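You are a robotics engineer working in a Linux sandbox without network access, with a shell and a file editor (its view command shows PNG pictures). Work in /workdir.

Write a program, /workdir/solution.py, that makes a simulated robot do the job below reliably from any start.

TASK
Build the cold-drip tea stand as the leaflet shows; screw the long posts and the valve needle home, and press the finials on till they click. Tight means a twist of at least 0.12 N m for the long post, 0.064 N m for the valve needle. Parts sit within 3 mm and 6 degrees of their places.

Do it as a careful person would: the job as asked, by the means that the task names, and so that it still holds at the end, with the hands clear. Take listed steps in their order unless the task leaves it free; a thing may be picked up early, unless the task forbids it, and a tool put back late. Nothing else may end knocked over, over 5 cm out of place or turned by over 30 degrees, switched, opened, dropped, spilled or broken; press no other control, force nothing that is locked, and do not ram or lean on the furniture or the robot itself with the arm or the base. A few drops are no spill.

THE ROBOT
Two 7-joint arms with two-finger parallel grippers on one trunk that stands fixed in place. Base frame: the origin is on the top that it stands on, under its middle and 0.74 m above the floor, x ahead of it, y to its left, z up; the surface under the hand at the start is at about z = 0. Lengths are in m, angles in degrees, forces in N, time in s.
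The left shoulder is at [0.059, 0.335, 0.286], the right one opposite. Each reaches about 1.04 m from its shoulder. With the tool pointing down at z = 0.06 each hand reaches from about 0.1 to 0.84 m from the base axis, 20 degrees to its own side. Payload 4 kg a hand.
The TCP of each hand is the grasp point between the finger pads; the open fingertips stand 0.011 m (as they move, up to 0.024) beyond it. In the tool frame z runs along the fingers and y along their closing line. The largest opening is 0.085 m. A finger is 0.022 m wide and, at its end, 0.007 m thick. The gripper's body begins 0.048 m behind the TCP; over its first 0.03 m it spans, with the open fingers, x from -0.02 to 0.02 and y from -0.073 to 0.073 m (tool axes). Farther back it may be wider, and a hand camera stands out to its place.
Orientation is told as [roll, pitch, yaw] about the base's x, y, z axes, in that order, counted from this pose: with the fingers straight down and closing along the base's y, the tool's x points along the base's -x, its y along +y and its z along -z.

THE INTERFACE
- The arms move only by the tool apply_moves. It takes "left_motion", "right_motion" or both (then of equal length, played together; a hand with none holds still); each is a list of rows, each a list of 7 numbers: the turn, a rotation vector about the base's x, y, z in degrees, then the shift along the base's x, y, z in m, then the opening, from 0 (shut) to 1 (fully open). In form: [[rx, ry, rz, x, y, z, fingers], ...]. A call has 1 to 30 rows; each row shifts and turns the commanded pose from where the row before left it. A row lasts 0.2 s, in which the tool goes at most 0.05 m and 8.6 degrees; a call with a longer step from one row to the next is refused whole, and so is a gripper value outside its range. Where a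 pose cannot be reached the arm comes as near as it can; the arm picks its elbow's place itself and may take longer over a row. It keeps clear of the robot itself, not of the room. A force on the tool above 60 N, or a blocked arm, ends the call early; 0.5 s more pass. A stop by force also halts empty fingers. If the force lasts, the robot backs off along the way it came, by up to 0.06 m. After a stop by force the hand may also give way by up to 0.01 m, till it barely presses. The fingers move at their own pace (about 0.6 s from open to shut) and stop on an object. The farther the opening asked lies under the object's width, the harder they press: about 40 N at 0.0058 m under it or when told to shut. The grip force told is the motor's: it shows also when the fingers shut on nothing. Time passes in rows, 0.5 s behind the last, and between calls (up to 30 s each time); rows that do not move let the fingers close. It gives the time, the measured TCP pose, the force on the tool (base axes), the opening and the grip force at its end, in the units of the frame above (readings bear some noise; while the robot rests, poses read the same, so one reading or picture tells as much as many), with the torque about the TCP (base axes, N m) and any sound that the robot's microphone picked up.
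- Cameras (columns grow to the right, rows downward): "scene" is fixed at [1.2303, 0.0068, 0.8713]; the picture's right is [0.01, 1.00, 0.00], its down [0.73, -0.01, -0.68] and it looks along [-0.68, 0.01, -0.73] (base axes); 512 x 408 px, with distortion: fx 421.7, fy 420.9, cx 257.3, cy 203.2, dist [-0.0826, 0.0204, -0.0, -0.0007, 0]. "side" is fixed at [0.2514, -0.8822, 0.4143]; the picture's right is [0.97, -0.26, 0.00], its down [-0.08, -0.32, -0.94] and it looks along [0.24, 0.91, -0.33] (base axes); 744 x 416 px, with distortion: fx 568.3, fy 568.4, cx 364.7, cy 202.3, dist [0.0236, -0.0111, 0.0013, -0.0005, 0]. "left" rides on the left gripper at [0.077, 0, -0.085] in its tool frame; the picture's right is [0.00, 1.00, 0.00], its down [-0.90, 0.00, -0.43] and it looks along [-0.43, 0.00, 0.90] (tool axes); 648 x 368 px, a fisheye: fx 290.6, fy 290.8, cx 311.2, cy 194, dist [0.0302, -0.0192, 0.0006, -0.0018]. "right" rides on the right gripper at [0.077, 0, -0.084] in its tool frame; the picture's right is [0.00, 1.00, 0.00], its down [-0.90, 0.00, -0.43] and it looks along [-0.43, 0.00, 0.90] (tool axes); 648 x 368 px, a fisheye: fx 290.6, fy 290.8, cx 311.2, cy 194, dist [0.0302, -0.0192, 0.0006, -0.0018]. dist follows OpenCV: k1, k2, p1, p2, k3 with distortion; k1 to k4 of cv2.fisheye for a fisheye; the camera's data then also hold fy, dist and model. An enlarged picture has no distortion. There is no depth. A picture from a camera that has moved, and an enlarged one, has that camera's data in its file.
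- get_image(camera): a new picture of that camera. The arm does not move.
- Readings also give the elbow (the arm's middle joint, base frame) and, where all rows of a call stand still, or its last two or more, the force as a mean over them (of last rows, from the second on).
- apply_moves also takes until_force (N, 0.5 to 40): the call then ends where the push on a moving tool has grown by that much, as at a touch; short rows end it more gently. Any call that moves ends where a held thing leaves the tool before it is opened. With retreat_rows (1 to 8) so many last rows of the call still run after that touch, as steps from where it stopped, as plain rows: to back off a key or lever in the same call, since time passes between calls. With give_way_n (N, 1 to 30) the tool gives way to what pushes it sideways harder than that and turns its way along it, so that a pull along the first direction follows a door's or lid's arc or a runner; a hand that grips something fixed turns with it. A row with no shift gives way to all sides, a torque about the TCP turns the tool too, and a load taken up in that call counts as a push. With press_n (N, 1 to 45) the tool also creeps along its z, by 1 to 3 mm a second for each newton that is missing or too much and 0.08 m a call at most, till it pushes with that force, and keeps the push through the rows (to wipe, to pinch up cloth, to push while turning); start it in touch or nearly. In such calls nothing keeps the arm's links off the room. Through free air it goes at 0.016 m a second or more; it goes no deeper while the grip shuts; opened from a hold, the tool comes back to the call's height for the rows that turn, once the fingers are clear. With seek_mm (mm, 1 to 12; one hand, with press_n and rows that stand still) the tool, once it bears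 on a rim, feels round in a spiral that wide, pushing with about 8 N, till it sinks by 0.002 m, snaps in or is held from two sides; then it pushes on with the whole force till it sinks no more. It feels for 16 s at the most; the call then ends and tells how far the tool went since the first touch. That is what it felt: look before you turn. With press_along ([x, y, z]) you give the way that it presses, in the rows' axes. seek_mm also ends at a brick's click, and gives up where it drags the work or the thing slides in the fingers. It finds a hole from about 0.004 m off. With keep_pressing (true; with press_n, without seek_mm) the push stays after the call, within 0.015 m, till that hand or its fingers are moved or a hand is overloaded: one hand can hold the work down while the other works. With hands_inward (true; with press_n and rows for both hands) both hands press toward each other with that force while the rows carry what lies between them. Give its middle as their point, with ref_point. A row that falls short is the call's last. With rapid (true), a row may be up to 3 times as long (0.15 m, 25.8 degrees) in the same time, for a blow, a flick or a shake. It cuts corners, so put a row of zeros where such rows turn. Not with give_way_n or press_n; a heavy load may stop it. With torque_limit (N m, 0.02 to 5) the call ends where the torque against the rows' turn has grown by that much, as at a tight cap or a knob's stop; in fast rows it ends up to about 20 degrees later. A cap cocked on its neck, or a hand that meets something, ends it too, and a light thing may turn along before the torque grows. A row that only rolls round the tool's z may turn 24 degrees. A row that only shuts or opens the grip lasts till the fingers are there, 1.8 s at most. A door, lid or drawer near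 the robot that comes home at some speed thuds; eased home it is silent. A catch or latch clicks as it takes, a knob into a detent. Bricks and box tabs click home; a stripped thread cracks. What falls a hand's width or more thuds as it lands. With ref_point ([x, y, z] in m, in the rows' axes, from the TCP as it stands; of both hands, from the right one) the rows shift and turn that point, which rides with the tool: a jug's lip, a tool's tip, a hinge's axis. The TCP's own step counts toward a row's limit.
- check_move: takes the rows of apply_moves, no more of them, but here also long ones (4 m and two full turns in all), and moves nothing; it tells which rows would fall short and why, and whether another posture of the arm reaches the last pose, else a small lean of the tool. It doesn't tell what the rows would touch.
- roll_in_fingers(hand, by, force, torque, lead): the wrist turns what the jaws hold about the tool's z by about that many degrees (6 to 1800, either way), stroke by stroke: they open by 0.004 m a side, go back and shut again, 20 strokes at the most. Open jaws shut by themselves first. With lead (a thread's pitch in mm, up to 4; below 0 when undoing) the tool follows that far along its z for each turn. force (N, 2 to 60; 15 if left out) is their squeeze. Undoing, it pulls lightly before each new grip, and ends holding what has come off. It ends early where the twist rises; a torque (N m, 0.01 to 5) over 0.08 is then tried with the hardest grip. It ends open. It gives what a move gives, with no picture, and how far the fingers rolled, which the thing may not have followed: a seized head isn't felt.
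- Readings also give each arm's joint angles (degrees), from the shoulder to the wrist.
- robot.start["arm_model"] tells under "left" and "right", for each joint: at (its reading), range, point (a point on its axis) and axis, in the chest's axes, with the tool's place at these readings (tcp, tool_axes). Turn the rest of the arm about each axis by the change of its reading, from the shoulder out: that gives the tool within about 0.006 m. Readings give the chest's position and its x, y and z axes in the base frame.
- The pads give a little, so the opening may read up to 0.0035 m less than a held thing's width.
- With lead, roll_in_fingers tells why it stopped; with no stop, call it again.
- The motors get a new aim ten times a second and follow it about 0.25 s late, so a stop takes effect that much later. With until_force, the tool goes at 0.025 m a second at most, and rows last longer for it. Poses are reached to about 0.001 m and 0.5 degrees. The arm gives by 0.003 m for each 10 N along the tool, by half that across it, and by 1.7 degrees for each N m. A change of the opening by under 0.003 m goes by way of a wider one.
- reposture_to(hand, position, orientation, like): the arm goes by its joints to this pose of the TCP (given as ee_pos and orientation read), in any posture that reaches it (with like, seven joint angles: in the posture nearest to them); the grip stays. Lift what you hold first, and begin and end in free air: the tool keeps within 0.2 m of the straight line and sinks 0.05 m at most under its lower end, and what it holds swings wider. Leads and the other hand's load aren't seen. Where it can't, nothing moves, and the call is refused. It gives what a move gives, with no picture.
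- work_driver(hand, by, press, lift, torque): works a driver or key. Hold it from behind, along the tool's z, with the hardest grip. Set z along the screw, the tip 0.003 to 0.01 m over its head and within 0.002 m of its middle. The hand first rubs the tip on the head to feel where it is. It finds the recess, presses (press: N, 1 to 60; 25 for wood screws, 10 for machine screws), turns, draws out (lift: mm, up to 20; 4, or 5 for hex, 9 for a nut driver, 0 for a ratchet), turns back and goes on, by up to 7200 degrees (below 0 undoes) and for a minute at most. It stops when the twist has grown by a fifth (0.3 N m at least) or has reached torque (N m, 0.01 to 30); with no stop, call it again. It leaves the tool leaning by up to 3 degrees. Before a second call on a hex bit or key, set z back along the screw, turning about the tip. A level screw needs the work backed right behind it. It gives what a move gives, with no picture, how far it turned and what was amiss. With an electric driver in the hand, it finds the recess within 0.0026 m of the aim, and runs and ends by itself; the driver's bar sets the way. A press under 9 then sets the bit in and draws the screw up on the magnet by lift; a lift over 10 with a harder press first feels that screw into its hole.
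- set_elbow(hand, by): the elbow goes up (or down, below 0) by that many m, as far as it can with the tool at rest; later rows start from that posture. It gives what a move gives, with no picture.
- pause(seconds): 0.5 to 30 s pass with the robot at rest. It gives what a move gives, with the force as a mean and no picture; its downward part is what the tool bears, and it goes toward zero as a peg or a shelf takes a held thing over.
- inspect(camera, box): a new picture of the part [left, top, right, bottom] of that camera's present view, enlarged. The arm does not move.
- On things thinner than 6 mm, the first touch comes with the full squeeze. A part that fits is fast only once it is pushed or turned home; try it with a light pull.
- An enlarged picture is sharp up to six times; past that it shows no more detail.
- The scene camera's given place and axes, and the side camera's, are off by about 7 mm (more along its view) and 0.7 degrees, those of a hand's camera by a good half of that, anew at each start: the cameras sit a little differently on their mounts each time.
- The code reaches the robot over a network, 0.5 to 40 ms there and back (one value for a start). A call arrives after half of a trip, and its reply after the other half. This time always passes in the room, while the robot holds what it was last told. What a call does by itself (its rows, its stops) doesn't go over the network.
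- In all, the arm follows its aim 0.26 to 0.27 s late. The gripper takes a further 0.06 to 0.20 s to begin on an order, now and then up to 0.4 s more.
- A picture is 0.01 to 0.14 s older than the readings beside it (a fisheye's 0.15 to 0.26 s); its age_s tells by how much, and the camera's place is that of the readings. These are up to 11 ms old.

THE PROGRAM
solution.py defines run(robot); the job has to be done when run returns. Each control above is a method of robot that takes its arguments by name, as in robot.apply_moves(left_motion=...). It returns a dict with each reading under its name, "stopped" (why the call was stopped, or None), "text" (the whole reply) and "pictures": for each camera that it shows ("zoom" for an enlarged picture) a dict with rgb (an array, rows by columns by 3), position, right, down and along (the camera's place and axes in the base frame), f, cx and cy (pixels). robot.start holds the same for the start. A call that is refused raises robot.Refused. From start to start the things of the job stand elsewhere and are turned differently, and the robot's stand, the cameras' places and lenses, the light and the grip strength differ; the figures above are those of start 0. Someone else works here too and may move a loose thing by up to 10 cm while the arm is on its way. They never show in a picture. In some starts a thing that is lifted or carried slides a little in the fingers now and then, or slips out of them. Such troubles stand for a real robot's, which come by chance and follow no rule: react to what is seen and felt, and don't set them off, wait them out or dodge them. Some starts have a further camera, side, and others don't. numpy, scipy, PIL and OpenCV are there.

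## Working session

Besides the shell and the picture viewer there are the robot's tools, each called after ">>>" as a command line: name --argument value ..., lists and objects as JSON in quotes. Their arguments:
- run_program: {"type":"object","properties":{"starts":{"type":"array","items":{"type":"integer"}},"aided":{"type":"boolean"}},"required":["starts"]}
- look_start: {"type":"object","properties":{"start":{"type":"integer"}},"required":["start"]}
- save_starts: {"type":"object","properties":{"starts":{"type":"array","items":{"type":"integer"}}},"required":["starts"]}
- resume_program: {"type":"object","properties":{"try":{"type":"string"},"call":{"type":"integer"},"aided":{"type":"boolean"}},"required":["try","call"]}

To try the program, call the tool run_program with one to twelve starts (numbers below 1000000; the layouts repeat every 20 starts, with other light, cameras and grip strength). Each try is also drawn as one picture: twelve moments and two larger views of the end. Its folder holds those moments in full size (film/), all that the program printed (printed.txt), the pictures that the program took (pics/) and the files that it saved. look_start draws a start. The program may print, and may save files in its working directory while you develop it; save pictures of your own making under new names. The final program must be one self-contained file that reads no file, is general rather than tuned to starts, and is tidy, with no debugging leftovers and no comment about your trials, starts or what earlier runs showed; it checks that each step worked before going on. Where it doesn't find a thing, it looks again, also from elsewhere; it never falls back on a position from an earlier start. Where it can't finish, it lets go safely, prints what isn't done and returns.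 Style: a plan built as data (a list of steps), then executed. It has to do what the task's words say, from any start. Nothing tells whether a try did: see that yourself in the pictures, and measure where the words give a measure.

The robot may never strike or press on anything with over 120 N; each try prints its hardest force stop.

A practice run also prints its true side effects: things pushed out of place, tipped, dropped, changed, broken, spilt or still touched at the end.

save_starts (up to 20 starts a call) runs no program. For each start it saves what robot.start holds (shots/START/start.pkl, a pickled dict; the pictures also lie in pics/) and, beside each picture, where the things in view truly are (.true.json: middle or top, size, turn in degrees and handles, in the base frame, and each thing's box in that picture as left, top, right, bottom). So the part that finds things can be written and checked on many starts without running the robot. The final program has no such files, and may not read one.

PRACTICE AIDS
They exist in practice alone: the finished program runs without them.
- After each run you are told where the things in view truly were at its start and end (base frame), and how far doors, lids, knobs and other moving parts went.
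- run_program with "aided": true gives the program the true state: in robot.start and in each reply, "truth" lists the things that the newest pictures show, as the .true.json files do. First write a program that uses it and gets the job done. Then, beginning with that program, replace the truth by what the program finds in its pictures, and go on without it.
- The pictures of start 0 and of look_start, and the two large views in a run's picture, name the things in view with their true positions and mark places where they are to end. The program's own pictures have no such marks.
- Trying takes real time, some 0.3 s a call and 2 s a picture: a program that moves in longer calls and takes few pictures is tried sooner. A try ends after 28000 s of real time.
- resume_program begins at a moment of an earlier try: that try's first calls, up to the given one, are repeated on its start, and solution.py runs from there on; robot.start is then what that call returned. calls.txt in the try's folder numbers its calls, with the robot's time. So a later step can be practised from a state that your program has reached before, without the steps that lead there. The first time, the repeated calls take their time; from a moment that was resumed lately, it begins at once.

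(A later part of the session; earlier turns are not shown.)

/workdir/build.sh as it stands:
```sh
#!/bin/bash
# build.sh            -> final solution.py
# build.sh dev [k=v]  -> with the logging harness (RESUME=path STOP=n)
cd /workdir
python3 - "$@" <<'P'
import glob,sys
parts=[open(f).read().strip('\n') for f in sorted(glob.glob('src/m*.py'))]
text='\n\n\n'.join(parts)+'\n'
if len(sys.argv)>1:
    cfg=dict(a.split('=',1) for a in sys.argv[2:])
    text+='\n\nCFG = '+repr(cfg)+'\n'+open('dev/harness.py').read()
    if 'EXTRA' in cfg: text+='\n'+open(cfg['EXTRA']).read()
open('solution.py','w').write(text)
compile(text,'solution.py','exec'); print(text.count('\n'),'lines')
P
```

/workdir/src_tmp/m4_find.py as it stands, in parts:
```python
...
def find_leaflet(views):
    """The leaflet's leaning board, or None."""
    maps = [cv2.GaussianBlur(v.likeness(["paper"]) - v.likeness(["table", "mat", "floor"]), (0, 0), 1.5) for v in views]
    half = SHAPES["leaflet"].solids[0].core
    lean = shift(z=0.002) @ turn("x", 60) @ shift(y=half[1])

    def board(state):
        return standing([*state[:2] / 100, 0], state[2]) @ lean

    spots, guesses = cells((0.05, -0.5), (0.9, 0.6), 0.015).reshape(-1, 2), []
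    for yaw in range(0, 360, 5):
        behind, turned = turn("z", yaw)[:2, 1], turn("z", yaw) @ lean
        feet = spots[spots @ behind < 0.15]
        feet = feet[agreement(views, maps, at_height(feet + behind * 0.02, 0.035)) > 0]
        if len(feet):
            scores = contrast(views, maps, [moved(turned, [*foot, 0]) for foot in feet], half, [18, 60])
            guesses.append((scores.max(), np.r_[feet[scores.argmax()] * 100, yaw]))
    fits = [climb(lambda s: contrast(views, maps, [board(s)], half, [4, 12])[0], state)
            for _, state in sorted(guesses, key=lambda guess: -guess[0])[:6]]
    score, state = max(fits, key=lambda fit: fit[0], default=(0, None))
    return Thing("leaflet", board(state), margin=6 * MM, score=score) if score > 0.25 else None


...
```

```bash
cd /workdir && cat src/m5*.py src/m0*.py && cat dev/drops.py dev/harness.py
```

```text
# ---------------------------------------------------------------- arms

FELL_SHORT = "it fell short"


class Kinematics:
    """One arm's joints, to foresee how it follows a path of its tool."""

    UPPER_ARM, FOREARM, HAND = 0.42, 0.315, 0.3095
    EASY_RANGE = np.radians([(-165, 165), (-20, 115), (-110, 110), (6, 141), (-120, 120), (12, 114), (-163, 163)])

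    def __init__(self, start, hand):
        model = start["arm_model"][hand]
        chest = pose(np.array(start["chest axes"]).T, start["chest position"])
        self.zero = np.radians(model["at"])
        self.points = apply(chest, model["point"])
        self.shoulder = self.points[1]
        self.axes = unit(np.array(model["axis"]) @ chest[:3, :3].T)
        self.tool = chest @ pose(Rotation.from_matrix(np.array(model["tool_axes"]).T).as_matrix(), model["tcp"])
        self.twists = np.zeros((7, 4, 4))
        self.twists[:, :3, :3] = np.cross(np.eye(3), self.axes[:, None])
        self.twists[:, :3, 3] = np.cross(self.points, self.axes)
        self.squares = self.twists @ self.twists

    def forward(self, joints):
        """The tool's pose, and a point on and the direction of each joint's axis."""
        q = (joints - self.zero)[:, None, None]
        links = np.eye(4) + np.sin(q) * self.twists + (1 - np.cos(q)) * self.squares
        for k in range(1, 7):
            links[k] = links[k - 1] @ links[k]
        points = np.einsum("kij,kj->ki", links[:, :3, :3], self.points) + links[:, :3, 3]
        return links[6] @ self.tool, points, np.einsum("kij,kj->ki", links[:, :3, :3], self.axes)

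    def step(self, joints, goal):
        """The least change of the joints towards goal, and how far off the tool was."""
        tool, points, axes = self.forward(joints)
        spin = goal[:3, :3] @ tool[:3, :3].T
        error = np.r_[goal[:3, 3] - tool[:3, 3], 0.15 * (spin - spin.T)[[2, 0, 1], [1, 2, 0]]]
        slopes = np.c_[np.cross(axes, tool[:3, 3] - points), 0.3 * axes].T
        return slopes.T @ np.linalg.solve(slopes @ slopes.T + 1e-4 * np.eye(6), error), np.linalg.norm(error)

    def trace(self, joints, path):
        """The joints at each pose of the path, or None if the arm would not get through."""
        low = np.minimum(self.EASY_RANGE[:, 0], joints - 0.02)
        high = np.maximum(self.EASY_RANGE[:, 1], joints + 0.02)
        postures = []
        for goal in path:
            for _ in range(4):
                change, error = self.step(joints, goal)
                joints = joints + change
                if error < 0.01:
                    break
            if error > 0.01 or np.any(joints < low) or np.any(joints > high):
                return None
            postures.append(joints)
        return postures

    def bones(self, joints):
        """Points along the arm's middle line, from the upper arm to the wrist."""
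        chain = self.forward(joints)[1][2:6]
        return np.concatenate([np.linspace(a, b, 4)[1:] for a, b in itertools.pairwise(chain)])

    def strain(self, tool):
        """How hard it is for the arm to hold its tool so; infinite where it cannot."""
        to_wrist = tool[:3, 3] - self.HAND * tool[:3, 2] - self.shoulder
        span = np.linalg.norm(to_wrist)
        if not 0.26 < span < 0.727:
            return np.inf
        out = to_wrist / span
        along = (self.UPPER_ARM ** 2 - self.FOREARM ** 2 + span ** 2) / (2 * span)
        elbow = along * out + np.sqrt(self.UPPER_ARM ** 2 - along ** 2) * unit(UP - out[2] * out)
        forearm, way = unit(to_wrist - elbow), tool[:3, 2]
        bend = angle(forearm, way)
        roll = angle(way - forearm * (way @ forearm), forearm * (elbow @ forearm) - elbow)
        spin = angle(tool[:3, 0], forearm - way * (way @ forearm))
        if not 14 < bend < 114 or roll > 115:
            return np.inf
        return (span + 25 * max(span - 0.68, 0.3 - span, 0) + max(bend - 104, 28 - bend, 0) / 8
                + max(roll - 60, 0) / 40 + max(spin - 125, 0) / 25)


class Arm:
    """One arm with its hand and camera; tool is the pose that it measures, aim the one it has with nothing pushing."""

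    HOME_JOINTS = np.radians([-17, 16, 0, 72, 0, 92, 0])
    GIVE = 0.35 * MM  # how far the aim lies beyond the tool for each newton of a push

    def __init__(self, robot, hand):
        self.robot, self.hand = robot, hand
        self.side = 1 if hand == "left" else -1
        self.model, self.camera, self.lens = Kinematics(robot.start, hand), Camera(), robot.start["pictures"][hand]
        self.read(robot.start)
        self.aim, self.opening = self.tool, WIDEST
        self.lens_pose = inverse(self.tool) @ camera_pose(self.lens)
        self.load = self.held = self.gripped_at = None
        self.clicked = False
        self.home = self.model.forward(self.HOME_JOINTS)[0]

    def call(self, control, **arguments):
        try:
            reply = getattr(self.robot, control)(**arguments)
        except self.robot.Refused as refusal:
            raise Trouble(f"the robot refused a call ({refusal})") from None
        self.clicked |= any(sound in str(reply.get("heard")) for sound in ("snap", "click"))
        return reply

    def read(self, reply):
        def reading(name):
            return reply[f"{self.hand}_{name}"]

        axes = Rotation.from_euler("xyz", reading("orientation"), degrees=True).as_matrix()
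        self.tool = pose(axes, reading("ee_pos")) @ DOWN
        self.joints = np.radians(reading("joint angles"))
        self.width, self.force = reading("grip_width"), np.array(reading("force"))

    @property
    def azimuth(self):
        return heading(self.aim @ DOWN)

    @property
    def roll(self):
        """How far the wrist is rolled about the tool's z from the middle of its range, in degrees."""
        return np.degrees(self.joints[6]) * np.sign(self.model.axes[6] @ self.model.tool[:3, 2])

    def cloud(self):
        return tool_cloud(self.width, self.load.shape, self.held) if self.load else tool_cloud(self.opening)

    def is_home(self):
        return distance(self.aim, self.home) < 5 * MM

    def motion(self, path):
        """The rows for a path, as the argument of apply_moves or check_move."""
        opening = min(self.opening / WIDEST, 1)
        return {f"{self.hand}_motion": [np.r_[turn_between(a, b), b[:3, 3] - a[:3, 3], opening].tolist()
                                        for a, b in itertools.pairwise([self.aim, *path])]}

    def can_follow(self, path):
        """Asks the robot whether it reaches every pose of the path."""
        every = len(path) // 29 + 1
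        reply = self.call("check_move", **self.motion([*path[every - 1:-1:every], path[-1]]))
        return "fall short" not in reply["text"]

    def follow(self, path, **options):
        """Moves through the poses, one a row; returns why the robot stopped early, or None."""
        for first in range(0, len(path), 30):
            stopped = self.play(path[first:first + 30], **options)
            astray = distance(self.tool, self.aim) > 0.011 or np.linalg.norm(turn_between(self.tool, self.aim)) > 3
            if astray and not stopped and "press_n" not in options:
                stopped = self.play(glide(self.aim, self.tool)[:30]) or FELL_SHORT
                self.aim = self.tool
            if stopped:
                return stopped
        return None

    def play(self, path, **options):
        """The same for a path that takes one call."""
        reply = self.call("apply_moves", **self.motion(path), **options)
        self.read(reply)
        stopped = reply["stopped"]
        if stopped and "on the row's line" in stopped:
            self.aim = min(glide_through([self.aim, *path], 0.4 * MM), key=lambda p: distance(p, self.tool))
        elif stopped:
            self.aim = self.tool
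        elif "press_n" in options:
            self.aim = moved(path[-1], UP * (self.tool[2, 3] - path[-1][2, 3] - self.GIVE * self.force[2]))
        else:
            self.aim = path[-1]
        if self.load and (self.width < 4 * MM or "left the tool" in str(stopped)):
            self.load.lose()
            self.let_go(self.load.width + 0.01)
            raise Trouble("it slipped out of the fingers")
        return stopped

    def travel(self, path, **options):
        """Follows a path through free air, and comes to rest."""
        stopped = self.follow([*path, path[-1]], **options)
        if stopped == FELL_SHORT and distance(self.tool, path[-1]) < 0.07:
            stopped = self.follow(glide(self.aim, path[-1], 0.02))
        if stopped and (stopped != FELL_SHORT or distance(self.tool, path[-1]) > 0.015):
            raise Trouble(f"the {self.hand} arm did not get through ({stopped})")

    def rise_to(self, height):
        """Goes straight up to that height, or as far as the arm reaches."""
        path = glide(self.aim, moved(self.aim, UP * max(height - self.aim[2, 3], 0)), 0.01)
        while len(path) > 3 and self.model.trace(self.joints, path) is None:
            path.pop()
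        if height > self.aim[2, 3]:
            self.travel(path)

    def creep(self, *goals, force=4.0, step=0.005):
        """Goes slowly through the goals till it feels a push; returns whether it did."""
        return bool(self.follow(glide_through([self.aim, *goals], step), until_force=force))

    def home_in(self, first, *goals, **options):
        """The same, making up at the first goal for most of what the tool is off its aim."""
        if self.creep(first):
            return True
        self.aim = moved(self.aim, 0.6 * (self.tool - self.aim)[:3, 3])
        return self.creep(*goals, **options)

    def centre_load(self, point):
        """Nudges the load sideways till its foot is over the point, as far as it yields."""
        for _ in range(3):
            offset = (point - (self.tool @ self.held)[:3, 3]) * [1, 1, 0]
            if np.linalg.norm(offset) < 0.7 * MM or self.creep(moved(self.aim, 0.8 * offset), force=2.5):
                break

    def press(self, force, **options):
        """Pushes straight down with that force; returns why the robot stopped, or None."""
        return self.follow([self.aim] * 5, press_n=force, press_along=[0, 0, -1], **options)

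    def twist(self, degrees, pace, force, torque):
        """Pushes along the tool and turns it clockwise; returns how far, and whether the torque was reached."""
        start = self.tool
        path = [self.aim @ turn("z", max(a, 0)) for a in np.arange(-3 * pace, degrees + 0.1, pace)[:30]]
        stopped = self.follow(path, press_n=force, torque_limit=torque)
        return (heading(inverse(start) @ self.tool) + 60) % 360 - 60, "torque grew" in str(stopped)

    def grip(self, part):
        """Shuts the fingers; returns whether they hold the part, else opens them again."""
        opening, self.opening = self.opening, 0.0
        self.follow([self.aim] * 2)
        if abs(self.width - part.width + MM) < 4 * MM:
            self.load, self.gripped_at = part, self.tool
        else:
            self.let_go(opening)
        return self.load is part

    def let_go(self, opening=None):
        """Opens the fingers, and eases any downward push of the arm."""
        self.load, self.opening = None, opening or min(self.width + 0.012, WIDEST)
        self.follow([moved(self.aim, UP * (self.tool - self.aim)[2, 3])] * 2)
        self.aim = self.tool

    def unwind(self):
        """From home or from high up, goes by the joints to the home posture, in the middle of their ranges."""
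        if np.abs(self.joints - self.HOME_JOINTS).max() > np.radians(20):
            angles = Rotation.from_matrix((self.home @ DOWN)[:3, :3]).as_euler("xyz", degrees=True)
            self.read(self.call("reposture_to", hand=self.hand, position=self.home[:3, 3].tolist(),
                                orientation=angles.tolist(), like=np.degrees(self.HOME_JOINTS).tolist()))
            self.aim = self.tool

    def look(self, point, radius):
        """An enlarged picture of what lies within radius of the point."""
        seen = apply(inverse(self.tool @ self.lens_pose), point)
        focal, size = self.lens["f"], np.array(self.lens["rgb"].shape[1::-1])
        half = np.clip(focal * np.arctan(radius / np.linalg.norm(seen)), 60, 200)
        centre = unit(seen[:2]) * np.radians(angle(seen, UP)) * focal + [self.lens["cx"], self.lens["cy"]]
        centre = np.clip(centre, [half, 30], size - [half, 30])
        extent = np.minimum(half, np.minimum(centre, size - centre))
        reply = self.call("inspect", camera=self.hand, box=np.r_[centre - extent, centre + extent].tolist())
        picture = dict(reply["pictures"]["zoom"], position=(self.tool @ self.lens_pose)[:3, 3])
        return View(picture, self.camera, self.tool, self.width)
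"""Builds the cold-drip tea stand with two arms, guided by the hand cameras and by touch."""
import heapq
import itertools
from collections import Counter
from dataclasses import dataclass, field, replace
from functools import cache, cached_property
from operator import attrgetter
from typing import NamedTuple

import cv2
import numpy as np
from scipy.optimize import minimize
from scipy.spatial import ConvexHull
from scipy.spatial.transform import Rotation

MM = 0.001
UP = np.array([0.0, 0.0, 1.0])
HANDS = ("left", "right")


class Trouble(Exception):
    """Something went wrong that another attempt may mend."""


# ---------------------------------------------------------------- poses

def pose(rotation=None, position=(0, 0, 0)):
    """A 4 x 4 pose."""
    out = np.eye(4)
    if rotation is not None:
        out[:3, :3] = rotation
    out[:3, 3] = position
    return out


def shift(x=0.0, y=0.0, z=0.0):
    return pose(None, (x, y, z))


def turn(axis, degrees):
    """A turn about an axis, given as 'x', 'y', 'z' or as a vector."""
    axis = np.eye(3)["xyz".index(axis)] if isinstance(axis, str) else unit(axis)
    return pose(cv2.Rodrigues(axis * np.radians(degrees))[0])


def inverse(p):
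    return pose(p[:3, :3].T, -p[:3, :3].T @ p[:3, 3])


def apply(p, points):
    return np.asarray(points) @ p[:3, :3].T + p[:3, 3]


def unit(v):
    v = np.asarray(v, float)
    return v / (np.linalg.norm(v, axis=-1, keepdims=True) + 1e-12)


def moved(p, offset):
    """The pose shifted along the base's axes."""
    return pose(p[:3, :3], p[:3, 3] + offset)


def nudged(p, step):
    """The pose shifted by step[:3] and turned in place by step[3:] (base axes, radians)."""
    return pose(cv2.Rodrigues(np.array(step[3:], float))[0] @ p[:3, :3], p[:3, 3] + step[:3])


def turn_between(a, b):
    """The rotation vector (base axes, degrees) that takes the axes of a to those of b."""
    return Rotation.from_matrix(b[:3, :3] @ a[:3, :3].T).as_rotvec(degrees=True)


def angle(a, b):
    return float(np.degrees(np.arccos(np.clip(unit(a) @ unit(b), -1, 1))))


def distance(a, b):
    return float(np.linalg.norm(a[:3, 3] - b[:3, 3]))


def heading(p):
    """Where the pose's x axis points, in degrees about the vertical."""
    return float(np.degrees(np.arctan2(p[1, 0], p[0, 0])))


def standing(position, yaw=0.0):
    return moved(turn("z", yaw), position)


def glide(start, goal, step=0.04):
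    """Poses along the straight way from start to goal, one for each row."""
    spin = turn_between(start, goal)
    count = int(max(distance(start, goal) / step, np.linalg.norm(spin) / 8)) + 1
    return [nudged(start, np.r_[goal[:3, 3] - start[:3, 3], np.radians(spin)] * (k + 1) / count) for k in range(count)]


def glide_through(poses, step):
    return [p for a, b in itertools.pairwise(poses) for p in glide(a, b, step)]


# dev only: lets go of a part on its way, to try the recovery
DROP = dict(rng=None, at=None, done=set())
_hover0 = Builder.hover
def hover_d(s, arm, targets, rise):
    if DROP["rng"] is None:
        seed = int(abs(sum(arm.robot.start["left_joint angles"])) * 10 + arm.robot.start["pictures"]["scene"]["rgb"][::7, ::7].sum())
        DROP["rng"] = rng = np.random.default_rng(seed)
        odds = {"plinth": 0, "tank": 0, "needle": 0.7, "lid": 0.45, "long post": 0.14, "shelf": 0.16, "short post": 0.12, "finial": 0.12}
        DROP["steps"] = {k: rng.uniform(float(CFG.get("FROM", 0.15)), 1.05) for k, st in enumerate(PLAN) if rng.random() < odds.get(st.part, 0.22)}
        log("DROPS", [(k, PLAN[k].part, round(f, 2)) for k, f in DROP["steps"].items()])
    k = len(s.done)
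    if k in DROP["steps"] and k not in DROP["done"] and arm.load.name == PLAN[k].part:
        DROP["done"].add(k); DROP["at"] = DROP["steps"][k]
    return _hover0(s, arm, targets, rise)
Builder.hover = hover_d
_travel0 = Arm.travel
def travel_d(s, path, **o):
    f, DROP["at"] = DROP["at"], None
    if f is None or not s.load: return _travel0(s, path, **o)
    n = min(max(1, int(f * len(path))), 26)
    path = (list(path) + [path[-1]] * 4)[:n + 2]
    m = s.motion(path)
    for row in m[s.hand + "_motion"][n:]: row[6] = min((s.load.width + 0.02) / WIDEST, 1)
    load, s.load = s.load, None
    s.read(s.call("apply_moves", **m)); s.aim = s.tool
    s.opening = 0.0; s.follow([s.aim] * 2)
    log("DROPPED", load.name, round(f, 2), P(s.tool))
    load.lose(); raise Trouble("it was let fall")
Arm.travel = travel_d
import pickle, time, traceback, resource, builtins
np.set_printoptions(precision=4, suppress=True, linewidth=200)
LOG = open("log.txt", "w", buffering=1)
TEXT = open("texts.txt", "w", buffering=1)
STATE = dict(clock=0.0, truth=[], n=0, depth=0)
def log(*a):
    print(f"[{STATE['n']:4d} {STATE['clock']:6.1f}]" + "  " * STATE["depth"], *a, file=LOG)
def say(*a):
    builtins.print(f"[{STATE['n']}]", *a); log("SAY", *a)
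    STATE["said"] = STATE.get("said", 0) + 1
    if STATE["said"] > int(CFG.get("TROUBLES", 99)): raise RuntimeError("enough trouble")
def P(p):
    if p is None: return "None"
    return f"({p[0,3]*1000:.1f},{p[1,3]*1000:.1f},{p[2,3]*1000:.1f} z=({p[0,2]:.3f},{p[1,2]:.3f},{p[2,2]:.3f}) h{heading(p):.1f})"
def brief(x):
    if isinstance(x, Arm): return x.hand
    if isinstance(x, Thing): return f"{x.name}{P(x.pose)}s{x.score:.2f}"
    if isinstance(x, Step): return f"{x.part}@{x.x},{x.z}"
    if isinstance(x, Job): return f"job(st{x.stage} m{x.misses} t{x.turned:.0f})"
    if isinstance(x, Grasp): return f"Grasp(t{x.tilt} o{x.opening*1000:.0f} held{P(x.held)})"
    if isinstance(x, View): return f"view{getattr(x,'n','?')}"
    if isinstance(x, np.ndarray): return P(x) if x.shape == (4, 4) else str(x.round(4)) if x.size < 8 else "array"
    if isinstance(x, (list, tuple)): return "[" + ",".join(brief(y) for y in x) + "]" if len(x) < 5 else f"list{len(x)}"
    if isinstance(x, float): return f"{x:.3f}"
    if callable(x) or isinstance(x, (Shape, Camera, Room)): return "."
    return str(x)[:60]
class Logged:
    def __init__(s, robot):
        s._r = robot; s.start = robot.start; s.Refused = robot.Refused
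    def __getattr__(s, name):
        f = getattr(s._r, name)
        def call(**kw):
            try: r = f(**kw)
            except Exception as e:
                STATE["n"] = s._r._n - 1; log("!!", name, repr(e)[:300]); raise
            STATE["n"] = s._r._n - 1; STATE["clock"] = r.get("clock", STATE["clock"])
            if r.get("truth"): STATE["truth"] = r["truth"]
            if name == "check_move":
                if "fall short" in r["text"]: log("check_move:", r["text"][:300].replace("\n", " | "))
                return r
            if name == "inspect": return r
            if STATE["clock"] > float(CFG.get("CLOCK", 1e9)): raise RuntimeError("out of time")
            if r["stopped"] or "press_n" in kw: print(STATE["n"], r["text"], "\n", file=TEXT)
            hands = [kw["hand"]] if "hand" in kw else [h for h in HANDS if h + "_motion" in kw]
            opts = {k: (round(v, 3) if isinstance(v, float) else v) for k, v in kw.items() if "motion" not in k and k not in ("hand", "position", "orientation", "like", "press_along")}
            for h in hands:
                rows = np.array(kw.get(h + "_motion", [[0] * 7]))
                log(f"{name[:5]} {h[0].upper()} n{len(rows)} d{(rows[:,3:6].sum(0)*1000).round(1)}", opts or "", "->", (np.array(r[h + "_ee_pos"]) * 1000).round(1), np.array(r[h + "_orientation"]).round(1),
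                    f"w{r[h+'_grip_width']*1000:.1f} g{r[h+'_gripper_force']:.0f} F{np.array(r[h+'_force']).round(1)} Tz{r[h+'_torque'][2]:.2f}", "STOP " + r["stopped"] if r["stopped"] else "")
            known = ("left joints allow", "right joints allow", "clock", "left_", "right_", "chest", "stopped", "pictures", "truth", "text")
            extra = {k: v for k, v in r.items() if not k.startswith(known)}
            lines = [l for l in r["text"].split("\n") if l.strip() and not l.startswith(known)]
            if extra or lines: log("    extra", extra, lines)
            return r
        return call
def traced(cls, name, after=None, enter=False):
    f = getattr(cls, name) if isinstance(cls, type) else cls[name]
    def g(*a, **kw):
        args = " ".join(brief(x) for x in (a[1:] if isinstance(cls, type) else a))
        if enter: log(">", name, args)
        t = time.process_time(); STATE["depth"] += 1
        try: r = f(*a, **kw)
        except Trouble as e:
            STATE["depth"] -= 1; log("<", name, "TROUBLE", e); raise
        STATE["depth"] -= 1
        log("<", name, "" if enter else args, "=", brief(r), f"cpu{time.process_time()-t:.1f}")
        if after: after(r, *a)
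        return r
    setattr(cls, name, g) if isinstance(cls, type) else cls.__setitem__(name, g)
VIEWS = open("views.pkl", "wb")
_look = Arm.look
def look(s, point, radius):
    v = _look(s, point, radius); v.n = STATE["n"]
    pickle.dump(dict(n=v.n, hand=s.hand, tool=s.tool, width=s.width, mount=s.camera.mount, mat=s.camera.mat_colour, given=v.given, f=v.focal, c=v.centre,
                     load=s.load and s.load.name, held=s.held, truth=STATE["truth"], things=[(t.name, t.pose) for t in BUILDER[0].things() if t.name in SHAPES],
                     built=len(BUILDER[0].built)), VIEWS); VIEWS.flush()
    log("look", s.hand, (np.array(point) * 1000).round(), f"r{radius*1000:.0f} dist{np.linalg.norm(v.eye-point)*1000:.0f} f{v.focal:.0f}")
    return v
Arm.look = look
def near_truth(point, reach=0.03):
    T = STATE["truth"]; T = T["things"] if isinstance(T, dict) else T
    for t in T:
        d = np.array(t["centre"]) - point
        if np.linalg.norm(d) < reach: log("      truth", t["name"], (d * 1000).round(1), "yaw", t.get("yaw"), "tilt", t.get("tilt"), "z", t.get("foot_top_z"))
def stock(r, b, *a):
    for t in b.loose: log("   ", brief(t), f"tilt{t.tilt:.0f}")
BUILDER = []
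for _n in ("get_bearings", "fetch", "pick", "insert", "screw_home", "reposition", "set_down", "carry_out", "park", "finish", "lay_plinth", "put_back", "grip_from_above", "click_home", "slide"):
    if _n == "park": continue
    if hasattr(Builder, _n): traced(Builder, _n, enter=True)
traced(Builder, "take_stock", stock, enter=True)
traced(Builder, "study", lambda r, b, part, *a: (log("      found", brief(part), f"tilt{part.tilt:.0f}"), near_truth(part.middle)), enter=True)
traced(Builder, "confirm", lambda r, b, arm, part: near_truth(part.middle))
traced(Builder, "measure_load", lambda r, b, arm, *a: (log("      held", P(arm.held)), near_truth(apply(arm.tool @ arm.held, arm.load.shape.middle))))
traced(Builder, "check_fit", lambda r, b, job: near_truth(job.part.middle, 0.012), enter=True)
for _n in ("choose_grasp", "measure_stand", "measure_seat", "calibrate_on", "hover", "room_to_turn", "slide_way"):
    traced(Builder, _n)
traced(globals(), "calibrate", lambda r, cam, *a: (log("      mount", (cam.mount[:3, 3] * 1000).round(2), turn_between(np.eye(4), cam.mount).round(2)), r is not None and near_truth(apply(r, SHAPES["plinth"].middle))))
traced(Arm, "twist")
_fit_pose = fit_pose
def fit_pose(shape, views, start, *a, **kw):
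    r = _fit_pose(shape, views, start, *a, **kw)
    if sys._getframe(1).f_code.co_name != "refine":
        who = sys._getframe(1).f_code.co_name; who = sys._getframe(2).f_code.co_name if who == "fit_built" else who
        log("fit", who, f"q{r[1]:.2f} d", ((r[0] - start)[:3, 3] * 1000).round(1), "rot", turn_between(start, r[0]).round(1))
    return r
import sys
class Saver(pickle.Pickler):
    def persistent_id(s, o):
        if isinstance(o, Logged): return ("robot",)
        if isinstance(o, View): return ("view",)
        if isinstance(o, type) and globals().get(o.__name__) is o and o.__module__ == Builder.__module__: return ("class", o.__name__)
        if isinstance(o, Shape):
            for k, v in SHAPES.items():
                if v is o: return ("shape", k)
class Loader(pickle.Unpickler):
    def persistent_load(s, i):
        return None if i[0] == "view" else s.robot if i[0] == "robot" else globals()[i[1]] if i[0] == "class" else SHAPES[i[1]]
_carry_out = Builder.carry_out
def carry_out(s, step):
    k = PLAN.index(step)
    if k < len(s.done): return True
    if k >= int(CFG.get("STOP", 99)): return False
    ok = _carry_out(s, step)
    if ok:
        with open(f"ck{k+1:02d}_{STATE['n']}.pkl", "wb") as f: Saver(f).dump(s.__dict__)
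    return ok
Builder.carry_out = carry_out
_init = Builder.__init__
def init(s, robot):
    BUILDER.append(s)
    if "RESUME" in CFG:
        L = Loader(open("/workdir/" + CFG["RESUME"], "rb")); L.robot = robot; s.__dict__.update(L.load()); s.done = PLAN[:len(s.done)]
        if "after_resume" in globals(): after_resume(s, robot)
    else: _init(s, robot)
Builder.__init__ = init
_run = run
def run(robot):
    global print
    print = lambda *a, **kw: builtins.print(*a, **kw) if "file" in kw else say(*a)
    t = time.process_time()
    try: _run(Logged(robot))
    except Exception:
        log(traceback.format_exc()); builtins.print(traceback.format_exc()[-900:])
    builtins.print(f"clock {STATE['clock']:.0f} calls {STATE['n']} cpu {time.process_time()-t:.0f} mem {resource.getrusage(0).ru_maxrss//1024}")
```

```bash
cd /workdir && sed -i 's/margin=6 \* MM, score=score/margin=4 * MM, score=score/' src/m4_find.py && ./build.sh && awk 'length>120' solution.py | head && (OMP_NUM_THREADS=1 timeout 560 python3 dev/fake.py 0 1 2 3 4 5 6 7 8 9 > /tmp/fakeA.txt 2>&1 & OMP_NUM_THREADS=1 timeout 560 python3 dev/fake.py 10 11 12 13 14 15 16 17 18 19 > /tmp/fakeB.txt 2>&1; wait); tail -n 30 /tmp/fakeA.txt /tmp/fakeB.txt | cut -c1-200
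```

```text
2464 lines
==> /tmp/fakeA.txt <==
0 views 6 c3 c3 c3 c3 long :L long :L coast:L20<7/7> (down T0) coast:L beake:L<3/3> shelf:L dripp:L strai:L20 sprea:L short:L short:L shelf:R<4/5> finia:L finia:L tank:L needl:L20 needl:L lid:L | robo
1 views 6 c3 c3 c3 c3 long :L long :L coast:R<4/5> beake:R<5/6> shelf:R<1/5> dripp:L10<1/1> strai:L sprea:L short:L short:R-60 (down T0) short:R shelf:L finia:R60 (down T0) finia:L finia:R<8/9> tank:L
2 views 6 c3 c3 c3 c3 long :L long :L coast:L30<6/9> (down T0) coast:L beake:L10<1/2> shelf:L dripp:L strai:L sprea:L10 short:L short:L shelf:R<5/5> finia:L finia:L-10 tank:L needl:L20 needl:L lid:R30
3 views 6 c3 c3 c3 c3 long :L long :L coast:L beake:L shelf:L dripp:L30 strai:L sprea:L short:L short:R<11/11> shelf:R<4/5> finia:L finia:R-10 tank:L30<7/8> needl:L20 needl:L lid:L10 | robot 746s call
4 views 6 c3 c3 c3 c3 long :L long :L coast:L beake:L shelf:L dripp:L10 strai:L sprea:L short:R<10/11> short:L-90 (down T90) short:L-60 (down T0) short:L shelf:L<4/5> finia:L finia:L tank:L20<2/4> nee
5 views 6 c3 c3 c3 c3 long :L long :L coast:L<2/2> beake:R<6/7> shelf:R<1/5> dripp:L10 strai:L30 sprea:L short:L short:L shelf:L finia:L finia:L tank:L needl:L20 needl:L lid:L20<3/4> | robot 722s call
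6 views 6 c3 c3 c3 c3 long :L long :L coast:L beake:L shelf:L dripp:L strai:L<1/1> sprea:L short:L-90 (down T90) short:R-60 (down T0) short:L short:L-90<2/3> (down T90) short:R-60 (down T0) short:L sh
7 views 6 c3 c3 (slide [0.567 0.049] ['short post'] 2.8s) short:R (down T0) (slide [0.567 0.049] [] 0.2s) plint:L c3 c3 long :L long :L coast:R<9/10> beake:L shelf:L dripp:L strai:L10 sprea:L short:L 
8 views 6 c3 c3 c3 c3 long :R long :L coast:L<5/6> beake:L<6/7> shelf:R dripp:L strai:L sprea:L-10 short:L short:L-10 shelf:R<4/5> finia:R finia:L-30 tank:L needl:L lid:L<5/7> | robot 721s calls 323 p
9 views 6 c3 c3 c3 c3 long :L long :L coast:L40<9/10> (down T0) coast:L beake:R<7/8> shelf:R<1/5> dripp:L strai:L sprea:L10 short:L10 short:L-90 (down T90) short:L60 (down T0) short:R shelf:L finia:L 

==> /tmp/fakeB.txt <==
10 views 6 c3 c3 c3 c3 long :L long :L coast:L<1/2> beake:R<8/8> shelf:R<1/5> dripp:L strai:R<5/6> sprea:L short:L short:L-90 (down T90) short:L60 (down T0) short:R shelf:L finia:L-30 finia:L tank:L n
11 views 6 c3 c3 c3 c3 long :L long :L coast:L beake:R20<4/11> shelf:R<1/5> dripp:L strai:L sprea:L60<10/11> (down T0) sprea:R<2/7> short:L short:L10 shelf:L finia:L-135 (down T90) finia:L60 (down T0)
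12 views 6 c3 c3 c3 c3 long :L long :R coast:L beake:R<9/10> shelf:R dripp:L-10 strai:L<6/6> sprea:L short:L short:R<1/11> shelf:R<4/5> finia:R<1/11> finia:R tank:L needl:L lid:L | robot 711s calls 32
13 views 6 c3 c3 c3 c3 long :L long :L coast:R<7/8> beake:L-20<8/9> shelf:L dripp:L-20 strai:L30<4/7> sprea:L-30 short:L<1/2> short:L shelf:R<4/5> finia:L finia:R<11/11> tank:L10 needl:L20 needl:L lid
14 views 6 c3 c3 c3 c3 long :R long :L coast:L10<6/6> (down T0) coast:L beake:L shelf:L dripp:L strai:L20<5/6> sprea:L short:L short:R<2/12> shelf:R<5/5> finia:L finia:L tank:L needl:L20 needl:L lid:L
15 views 6 c3 c3 c3 c3 long :R long :R coast:R30<3/10> (down T0) coast:R beake:R shelf:R dripp:L-10 strai:L<7/7> sprea:L-10 short:R short:L<7/8> shelf:R<4/5> finia:R finia:R-135 (down T90) finia:R60 (
16 views 6 c3 c3 c3 c3 long :L long :L coast:L<2/3> beake:R<6/6> shelf:R<1/5> dripp:L strai:L sprea:L30<1/6> short:L short:L shelf:L finia:L finia:L tank:L needl:L20 needl:L lid:L30<9/10> | robot 702s
17 views 6 c3 c3 c3 c3 long :L long :L coast:L<1/2> beake:L shelf:L dripp:L strai:R<4/4> sprea:L10 short:L short:L shelf:R<4/5> finia:L finia:L tank:L needl:L10 needl:L lid:L20 | robot 706s calls 326 
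18 views 6 c3 c3 c3 c3 long :L long :L coast:L20<6/7> (down T0) coast:L beake:L shelf:L dripp:L20<1/2> strai:L sprea:L short:L short:R70 (down T0) short:L<1/1> shelf:R<5/5> finia:L finia:L-20 tank:L n
19 views 6 c3 c3 c3 c3 long :L long :L coast:L30<1/7> (down T0) coast:L beake:R<7/7> shelf:R<1/5> dripp:L strai:L50 (down T0) strai:L sprea:L short:L (study 2) short:L-90 (down T90) short:L-70 (down T
```

```bash
cd /workdir && for f in /tmp/fakeA.txt /tmp/fakeB.txt; do awk '{print $1, substr($0, length($0)-110)}' $f; done; cat dev/t4.py | head -50
```

```text
0 f:R<4/5> finia:L finia:L tank:L needl:L20 needl:L lid:L | robot 722s calls 333 pics 76 rep 3 q7 -96..97 cpu 26s
1 inia:L finia:R<8/9> tank:L20 needl:L20 needl:L lid:L20 | robot 810s calls 359 pics 84 rep 2 q7 -103..97 cpu 43s
2 ia:L finia:L-10 tank:L needl:L20 needl:L lid:R30<6/10> | robot 743s calls 338 pics 79 rep 2 q7 -100..97 cpu 25s
3 a:L finia:R-10 tank:L30<7/8> needl:L20 needl:L lid:L10 | robot 746s calls 330 pics 77 rep 5 q7 -104..97 cpu 19s
4  finia:L tank:L20<2/4> needl:L20 needl:L lid:R20<10/10> | robot 793s calls 355 pics 87 rep 3 q7 -98..97 cpu 36s
5  finia:L finia:L tank:L needl:L20 needl:L lid:L20<3/4> | robot 722s calls 328 pics 77 rep 3 q7 -103..96 cpu 21s
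6 :L-50 (down T0) tank:L needl:L20 needl:L lid:R30<9/10> | robot 974s calls 424 pics 107 rep 6 q7 -95..97 cpu 58s
7 tudy 2) finia:L<2/2> tank:L needl:L20 needl:L lid:L-30 | robot 790s calls 353 pics 81 rep 5 q7 -102..96 cpu 34s
8 lf:R<4/5> finia:R finia:L-30 tank:L needl:L lid:L<5/7> | robot 721s calls 323 pics 72 rep 5 q7 -105..97 cpu 20s
9  finia:L finia:R tank:R needl:L20 needl:L lid:L20<2/3> | robot 860s calls 378 pics 89 rep 5 q7 -107..97 cpu 57s
10 :L finia:L-30 finia:L tank:L needl:L10 needl:L lid:L10 | robot 802s calls 360 pics 84 rep 4 q7 -102..97 cpu 60s
11  finia:L finia:L tank:L needl:L20 needl:L lid:L30<7/8> | robot 864s calls 378 pics 92 rep 6 q7 -103..97 cpu 63s
12 helf:R<4/5> finia:R<1/11> finia:R tank:L needl:L lid:L | robot 711s calls 321 pics 72 rep 3 q7 -102..97 cpu 17s
13 inia:L finia:R<11/11> tank:L10 needl:L20 needl:L lid:L | robot 758s calls 333 pics 77 rep 4 q7 -102..97 cpu 20s
14 > finia:L finia:L tank:L needl:L20 needl:L lid:L30<5/5> | robot 736s calls 336 pics 76 rep 3 q7 -98..97 cpu 22s
15 0) finia:R60 (down T0) finia:L tank:L needl:L lid:L-10 | robot 805s calls 362 pics 87 rep 2 q7 -103..97 cpu 39s
16 finia:L finia:L tank:L needl:L20 needl:L lid:L30<9/10> | robot 702s calls 323 pics 74 rep 3 q7 -103..97 cpu 21s
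17 <4/5> finia:L finia:L tank:L needl:L10 needl:L lid:L20 | robot 706s calls 326 pics 74 rep 3 q7 -103..97 cpu 19s
18 <5/5> finia:L finia:L-20 tank:L needl:L20 needl:L lid:L | robot 775s calls 352 pics 81 rep 3 q7 -97..97 cpu 35s
19 own T0) finia:L tank:L<1/1> needl:L20 needl:L lid:L20 | robot 934s calls 413 pics 100 rep 6 q7 -103..97 cpu 92s
exec(open('/workdir/dev/lib.py').read())
import time,resource
ORDER=['plinth','shelf','shelf','dripper','spreader','needle','coaster','long post','long post','beaker','lid','short post','short post','strainer','tank','finial','finial']
def check(i,V,tag=''):
    t0=time.time()
    mat=Table(V); L=find_leaflet(V)
    S=Search(V,mat,*WORK_AREA,0.004,[]); S.claim(L); tr=truth(i); line=f'{i}:'; items=[]; sc=[]
    parts=[Thing(n) for n in ORDER]; S.assign(parts,.19)
    for p in parts:
        n,P,s=p.name,p.pose,p.score
        if not s: line+=f' [{n} NONE]'; continue
        items.append((SHAPES[n],P)); c=apply(P,SHAPES[n].middle); tilt=angle(P[:3,2],UP); sc.append(int(s*100))
        if n=='needle':
            if tilt>6: line+=f' [needle {np.round(c,3)} T{tilt:.0f}]'
            continue
        t=min((t for t in tr if t['kind']==n),key=lambda t:np.linalg.norm(c-t['centre'])); e=np.linalg.norm(c-t['centre'])*1000
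        if e>4 or abs(tilt-t['tilt'])>6: line+=f" [{n} e{e:.0f} T{tilt:.0f}/{t['tilt']} s{s:.2f}]"
    print(line,'|',*sc,f'{time.time()-t0:.0f}s {resource.getrusage(0).ru_maxrss//1024}MB',flush=True)
    grid([draw(v,items)[:520] for v in V],3,648,f'pics/det{i}.png')
for a in sys.argv[1:]:
    if a.isdigit(): check(int(a),calibrated(int(a))[1][:6])
    else:
        D=list(run_views(a).values()); last={d['hand']:d for d in D[:40]}
        V=[load_view(a,dict(d,mount=last[d['hand']]['mount'],mat=last[d['hand']]['mat'])) for d in D[:6]]
        check(int(a.split('start')[1])%20,V)
```

```bash
cd /workdir && ls runs | tail -30; for d in runs/023*; do echo $d; grep -h "DROPS" $d/log.txt | cut -c1-250; tail -n 3 $d/printed.txt | cut -c1-200; done 2>/dev/null | head -80; grep -n "^CFG" runs/023*/solution.py 2>/dev/null | head -2
```

```text
021_start191
021_start193
021_start195
021_start198
021_start199
021_start207
022_start220
022_start222
022_start223
022_start225
022_start226
022_start227
022_start228
022_start232
022_start233
022_start234
022_start236
022_start237
023_start240
023_start241
023_start242
023_start243
023_start245
023_start248
023_start250
023_start252
023_start253
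023_start254
023_start256
023_start257
runs/023_start240
[  74  116.1]     DROPS [(7, 'strainer', 0.36), (12, 'finial', 0.85), (15, 'needle', 0.54), (16, 'lid', 0.5)]
[693] strainer: it is not in its place
[693] Not done: strainer, spreader, short post, short post, shelf, finial, finial, tank, needle, lid
clock 1099 calls 695 cpu 162 mem 223
runs/023_start241
[ 144  229.7]     DROPS [(7, 'strainer', 0.79), (8, 'spreader', 0.55)]
[1068] strainer: no hand can take it
[1068] Not done: strainer, spreader, short post, short post, shelf, finial, finial, tank, needle, lid
clock 1739 calls 1068 cpu 323 mem 224
runs/023_start242
[  73  115.2]     DROPS [(1, 'long post', 0.76), (3, 'coaster', 0.45), (7, 'strainer', 0.19), (8, 'spreader', 0.64), (15, 'needle', 0.21), (16, 'lid', 0.41)]
[836] lid: it was let fall
[884] The stand is built.
clock 1493 calls 886 cpu 164 mem 188
runs/023_start243
[  74  117.5]     DROPS [(1, 'long post', 0.73), (2, 'long post', 0.88), (8, 'spreader', 0.87), (15, 'needle', 0.46)]
[949] spreader: it is not in its place
[949] Not done: spreader, short post, short post, shelf, finial, finial, tank, needle, lid
clock 1465 calls 951 cpu 186 mem 224
runs/023_start245
[  88  144.3]     DROPS [(11, 'shelf', 0.52), (15, 'needle', 0.18)]
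[498] needle: it was let fall
[610] The stand is built.
clock 1106 calls 613 cpu 99 mem 189
runs/023_start248
[  74  111.1]     DROPS [(1, 'long post', 0.87), (4, 'beaker', 0.77), (5, 'shelf', 0.72), (15, 'needle', 0.96)]
[682] beaker: it is not in its place
[682] Not done: beaker, shelf, dripper, strainer, spreader, short post, short post, shelf, finial, finial, tank, needle, lid
clock 1045 calls 684 cpu 153 mem 223
runs/023_start250
[  85  139.0]     DROPS [(4, 'beaker', 0.8), (5, 'shelf', 0.6), (13, 'finial', 0.52), (15, 'needle', 0.92), (16, 'lid', 0.3)]
[696] beaker: it is not in its place
[696] Not done: beaker, shelf, dripper, strainer, spreader, short post, short post, shelf, finial, finial, tank, needle, lid
clock 1102 calls 699 cpu 179 mem 224
runs/023_start252
[  75  115.6]     DROPS [(5, 'shelf', 0.69), (15, 'needle', 0.56)]
[659] shelf: no hand can take it
[659] Not done: shelf, finial, finial, tank, needle, lid
clock 1075 calls 659 cpu 106 mem 189
runs/023_start253
[ 106  145.3]     DROPS [(13, 'finial', 0.47), (15, 'needle', 0.93)]
[1077] needle: it is not in its place
[1077] Not done: needle, lid
clock 1627 calls 1080 cpu 152 mem 225
runs/023_start254
[  73  117.2]     DROPS [(6, 'dripper', 0.69), (10, 'short post', 0.68), (13, 'finial', 0.83), (15, 'needle', 0.71)]
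[340] dripper: no hand can take it
[340] Not done: dripper, strainer, spreader, short post, short post, shelf, finial, finial, tank, needle, lid
clock 749 calls 340 cpu 162 mem 187
runs/023_start256
[  73  111.0]     DROPS [(6, 'dripper', 1.02), (7, 'strainer', 0.6), (8, 'spreader', 0.89), (11, 'shelf', 0.69), (15, 'needle', 0.86), (16, 'lid', 0.37)]
[593] dripper: it is not in its place
[593] Not done: dripper, strainer, spreader, short post, short post, shelf, finial, finial, tank, needle, lid
clock 899 calls 595 cpu 102 mem 222
runs/023_start257
[  74  116.0]     DROPS [(2, 'long post', 0.83), (8, 'spreader', 0.94), (9, 'short post', 0.47), (15, 'needle', 0.64)]
[656] needle: no hand can take it
[656] Not done: needle, lid
clock 1181 calls 656 cpu 175 mem 187
runs/023_start240/solution.py:2425:CFG = {'TROUBLES': '14', 'CLOCK': '2300', 'EXTRA': 'dev/drops.py'}
runs/023_start241/solution.py:2425:CFG = {'TROUBLES': '14', 'CLOCK': '2300', 'EXTRA': 'dev/drops.py'}
```

```bash
cd /workdir && (OMP_NUM_THREADS=1 timeout 500 python3 dev/t4.py 0 1 2 3 4 5 6 7 8 9 > /tmp/t4A.txt 2>&1 & OMP_NUM_THREADS=1 timeout 500 python3 dev/t4.py 10 11 12 13 14 15 16 17 18 19 > /tmp/t4B.txt 2>&1; wait); cat /tmp/t4A.txt /tmp/t4B.txt | cut -c1-220
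```

```text
0: | 70 67 59 75 73 50 72 59 54 57 60 52 35 64 70 79 71 16s 152MB
1: [finial e3 T0/94 s0.59] | 71 78 75 76 74 47 79 75 71 65 70 69 51 57 63 73 59 12s 159MB
2: | 71 78 83 72 67 43 79 81 78 54 67 68 56 56 65 73 58 13s 159MB
3: [dripper e3 T24/15 s0.37] | 72 78 79 37 78 46 75 73 68 55 53 66 54 58 58 68 64 17s 159MB
4: [short post e20 T60/90 s0.40] | 63 67 76 66 73 55 85 79 74 61 69 59 39 59 59 66 76 10s 159MB
5: [strainer e5 T75/76 s0.21] | 74 75 80 52 74 37 76 66 55 60 66 61 62 20 56 87 69 12s 160MB
6: [tank e8 T89/90 s0.21] | 69 75 78 53 70 48 76 70 59 55 67 65 45 66 21 66 59 14s 161MB
7: | 72 83 76 44 73 43 65 70 68 48 43 66 56 53 55 85 67 15s 161MB
8: | 72 82 76 84 76 53 78 81 79 64 80 61 66 66 65 71 67 8s 161MB
9: | 71 75 78 74 70 48 58 79 62 67 68 62 60 62 58 83 65 9s 161MB
10: [spreader e6 T0/0 s0.44] [long post e5 T0/0 s0.56] | 52 75 79 49 43 53 60 71 56 58 45 74 59 54 55 62 61 22s 152MB
11: | 66 75 76 69 42 42 76 74 67 54 64 53 53 67 49 65 44 19s 158MB
12: | 65 63 65 70 81 55 77 73 71 61 82 58 48 68 55 41 53 14s 158MB
13: | 69 63 64 48 68 49 75 62 55 55 71 57 48 60 59 72 57 19s 160MB
14: | 72 60 62 58 69 52 56 68 64 50 67 65 47 46 62 60 52 16s 160MB
15: [finial e3 T0/180 s0.68] | 64 55 55 65 75 44 60 77 76 61 84 53 51 61 66 67 66 14s 160MB
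16: | 64 74 67 58 62 41 81 69 75 48 62 52 46 61 52 62 52 15s 160MB
17: | 72 74 75 49 57 53 75 69 56 57 67 56 54 68 62 73 48 13s 160MB
18: | 71 72 63 62 69 49 78 79 74 50 77 52 52 54 67 69 51 15s 160MB
19: [finial e3 T0/158 s0.71] | 69 73 79 79 69 53 78 77 74 57 64 39 47 36 60 71 68 12s 160MB
```

```bash
cd /workdir && cat src/m2_parts.py | sed -n 1,95p; (SRC=src_023 OMP_NUM_THREADS=1 python3 dev/t4.py 1 3 4 5 > /tmp/a.txt & SRC=src_023 OMP_NUM_THREADS=1 python3 dev/t4.py 6 10 15 19 > /tmp/b.txt; wait); cat /tmp/a.txt /tmp/b.txt
```

```text
WOOD, BRASS, HOLE = ("wood", "glossy wood"), ("brass",), ()
POST_X = 75
OBLONG = ("plinth", "shelf")

SHAPES = {
    "plinth": Shape(Solid([(0, 0), (0.5, 0), (2, 1.5), (2, 14.8), (0.8, 16), (0, 16)], WOOD, core=(98, 53)),
                    Solid(tube(31, 34, 16, 19), BRASS),
                    *(Solid(rod(3, 16, 27, 0.8), BRASS, at=(x, 0)) for x in (POST_X, -POST_X))),
    "shelf": Shape(Solid(rod(1, 0, 10), WOOD, core=(94, 28)), Solid(rod(23, 0, 10), HOLE),
                   *(Solid(rod(4.6, 0, 10), HOLE, at=(x, 0)) for x in (POST_X, -POST_X))),
    "long post": Shape(Solid(rod(11, 0, 100), (*WOOD, "shaded wood", "dark wood")),
                       Solid(rod(4, 100, 120, 1), BRASS)),
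    "short post": Shape(Solid(rod(11, 0, 70), ("dark wood", "shaded wood")), Solid(rod(4, 70, 87, 1), BRASS)),
    "coaster": Shape(Solid(rod(29, 0, 12), ("wood",))),
    "beaker": Shape(Solid([(0, 0), (27, 0), (27, 64), (24, 64), (24, 5), (0, 5)], ("white",))),
    "dripper": Shape(Solid([(0, 0), (21.7, 0), (21.7, 24), (27, 24), (27, 50), (23, 50), (18, 4), (0, 4)],
                           ("green",))),
    "strainer": Shape(Solid([(0, 0), (15.5, 0), (17.5, 2), (17.5, 36.5), (26, 36.5), (26, 44.7), (15.5, 44.7),
                             (15.5, 35.5), (0, 35.5)], ("white", "steel", "black", "leaves")),
                      Solid(rod(15.5, 31, 35.5), ("leaves",))),
    "spreader": Shape(Solid([(0, 0), (13.7, 0), (13.7, 6), (22, 6), (22, 9), (7, 9), (7, 23), (0, 23)], ("red",))),
    "finial": Shape(Solid([(0, 9), (4.3, 9), (4.3, 1), (5.4, 1), (5.4, 0), (10.3, 0), (10.8, 1), (10.8, 8.3),
                           (10.4, 8.6), (10.8, 8.9), (10.8, 12.6), (8.1, 17.6), (3.5, 19.7), (0, 20)], BRASS)),
    "tank": Shape(Solid([(0, 0), (21, 0), (21, 9), (28, 9), (28, 75), (25, 75), (25, 12), (0, 12)], ("glass", "steel")),
                  Solid(rod(11.7, 12, 26), BRASS)),
    "lid": Shape(Solid([(11, 0), (24, 0), (24, 6), (28, 6), (28, 15.5), (27, 16.5), (11, 16.5)],
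                       ("black", "steel"))),
    "needle": Shape(Solid([(0, 70), (9, 70), (9, 86.5), (7.2, 90), (0, 90)], ("orange",)),
                    Solid(rod(3, 0, 70), BRASS)),
    "leaflet": Shape(Solid(rod(1, -8, 1), ("paper",), core=(212, 153))),
    "table": Shape(Solid(rod(2, -200, 0), ("table",), core=(1200, 1200))),
    "pillar": Shape(Solid(rod(60, 0, 340), ("white",))),
    "mast": Shape(Solid(rod(60, 0, 700), ("steel",))),
    "joint": Shape(Solid([(0, -50), (35, -35), (50, 0), (35, 35), (0, 50)], ("white",))),
    "peg": Shape(Solid(rod(4, 0, 12), ("steel",))),
    "holder": Shape(Solid(rod(10, 0, 42), WOOD)),
}

# For each part, in mm: its width where it is gripped, the heights between which it has that width,
# and the height that the fingers must stay above as it is seated (on the plinth they close in light touch with it).
GRIPS = {
    "plinth": (68, 16, 19, 14),
    "shelf": (58, 0, 10, -3),
    "long post": (22, 0, 100, 30),
    "short post": (22, 0, 70, 20),
    "coaster": (58, 0, 12, 5.5),
    "beaker": (54, 0, 64, 10),
    "dripper": (54, 24, 50, 29),
    "strainer": (52, 36.5, 44.7, 38),
    "spreader": (14, 9, 23, 11.5),
    "finial": (22, 0, 13, 2.5),
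    "tank": (56, 9, 75, 20),
    "lid": (56, 6, 16, 8.5),
    "needle": (18, 70, 88, 69),
}


@dataclass(eq=False)
class Thing:
    """A shape at a pose, from which the hand keeps a margin away."""
    name: str
    pose: np.ndarray = None
    shape: Shape = None
    margin: float = 2.5 * MM
    score: float = 1.0  # how surely it was seen there; 0 when it is lost
    known: bool = False  # whether it is clear how it lies
    hemmed_in: bool = False  # whether no grasp was found for it when last tried

    def __post_init__(self):
        self.shape = self.shape or SHAPES[self.name]

    @property
    def middle(self):
        return apply(self.pose, self.shape.middle)

    @property
    def tilt(self):
        return angle(self.pose[:3, 2], UP)

    @property
    def stands_plainly(self):
        """Whether it is upright, and of a shape that shows this from afar."""
        return self.tilt < 6 and self.name != "finial"

    @property
    def width(self):
        return GRIPS[self.name][0] * MM

    @property
    def waist(self):
        """The middle of the stretch where it is gripped, in its own frame."""
        return UP * np.mean(GRIPS[self.name][1:3]) * MM

    def lose(self):
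        self.score, self.known = 0.0, False
1: [finial e3 T0/94 s0.59] | 71 78 75 76 74 47 77 75 71 65 69 69 51 58 63 73 59 10s 152MB
3: | 72 79 79 38 78 46 75 73 68 55 53 66 54 59 58 68 64 14s 158MB
4: [short post e20 T60/90 s0.40] | 63 67 76 66 73 55 84 79 74 61 69 60 39 73 59 66 76 8s 159MB
5: [finial e3 T160/0 s0.61] | 74 75 80 52 74 38 76 67 55 59 66 61 62 21 56 60 72 11s 161MB
6: [tank e7 T89/90 s0.24] | 69 78 75 53 70 48 77 70 59 55 67 65 45 66 23 66 59 13s 151MB
10: [spreader e7 T0/0 s0.47] [long post e5 T0/0 s0.56] | 52 75 79 50 46 53 60 71 56 58 45 74 59 54 55 62 61 19s 157MB
15: [finial e3 T0/180 s0.68] | 64 55 53 65 75 44 60 77 76 62 84 53 51 61 66 67 65 15s 158MB
19: [finial e3 T0/158 s0.71] | 69 73 79 79 69 53 79 77 74 57 64 39 33 54 60 71 68 11s 158MB
```

```bash
cd /workdir && ./build.sh dev TROUBLES=14 CLOCK=2300 EXTRA=dev/drops.py && rm -rf src_024 && cp -r src src_024
```

```text
2642 lines
```

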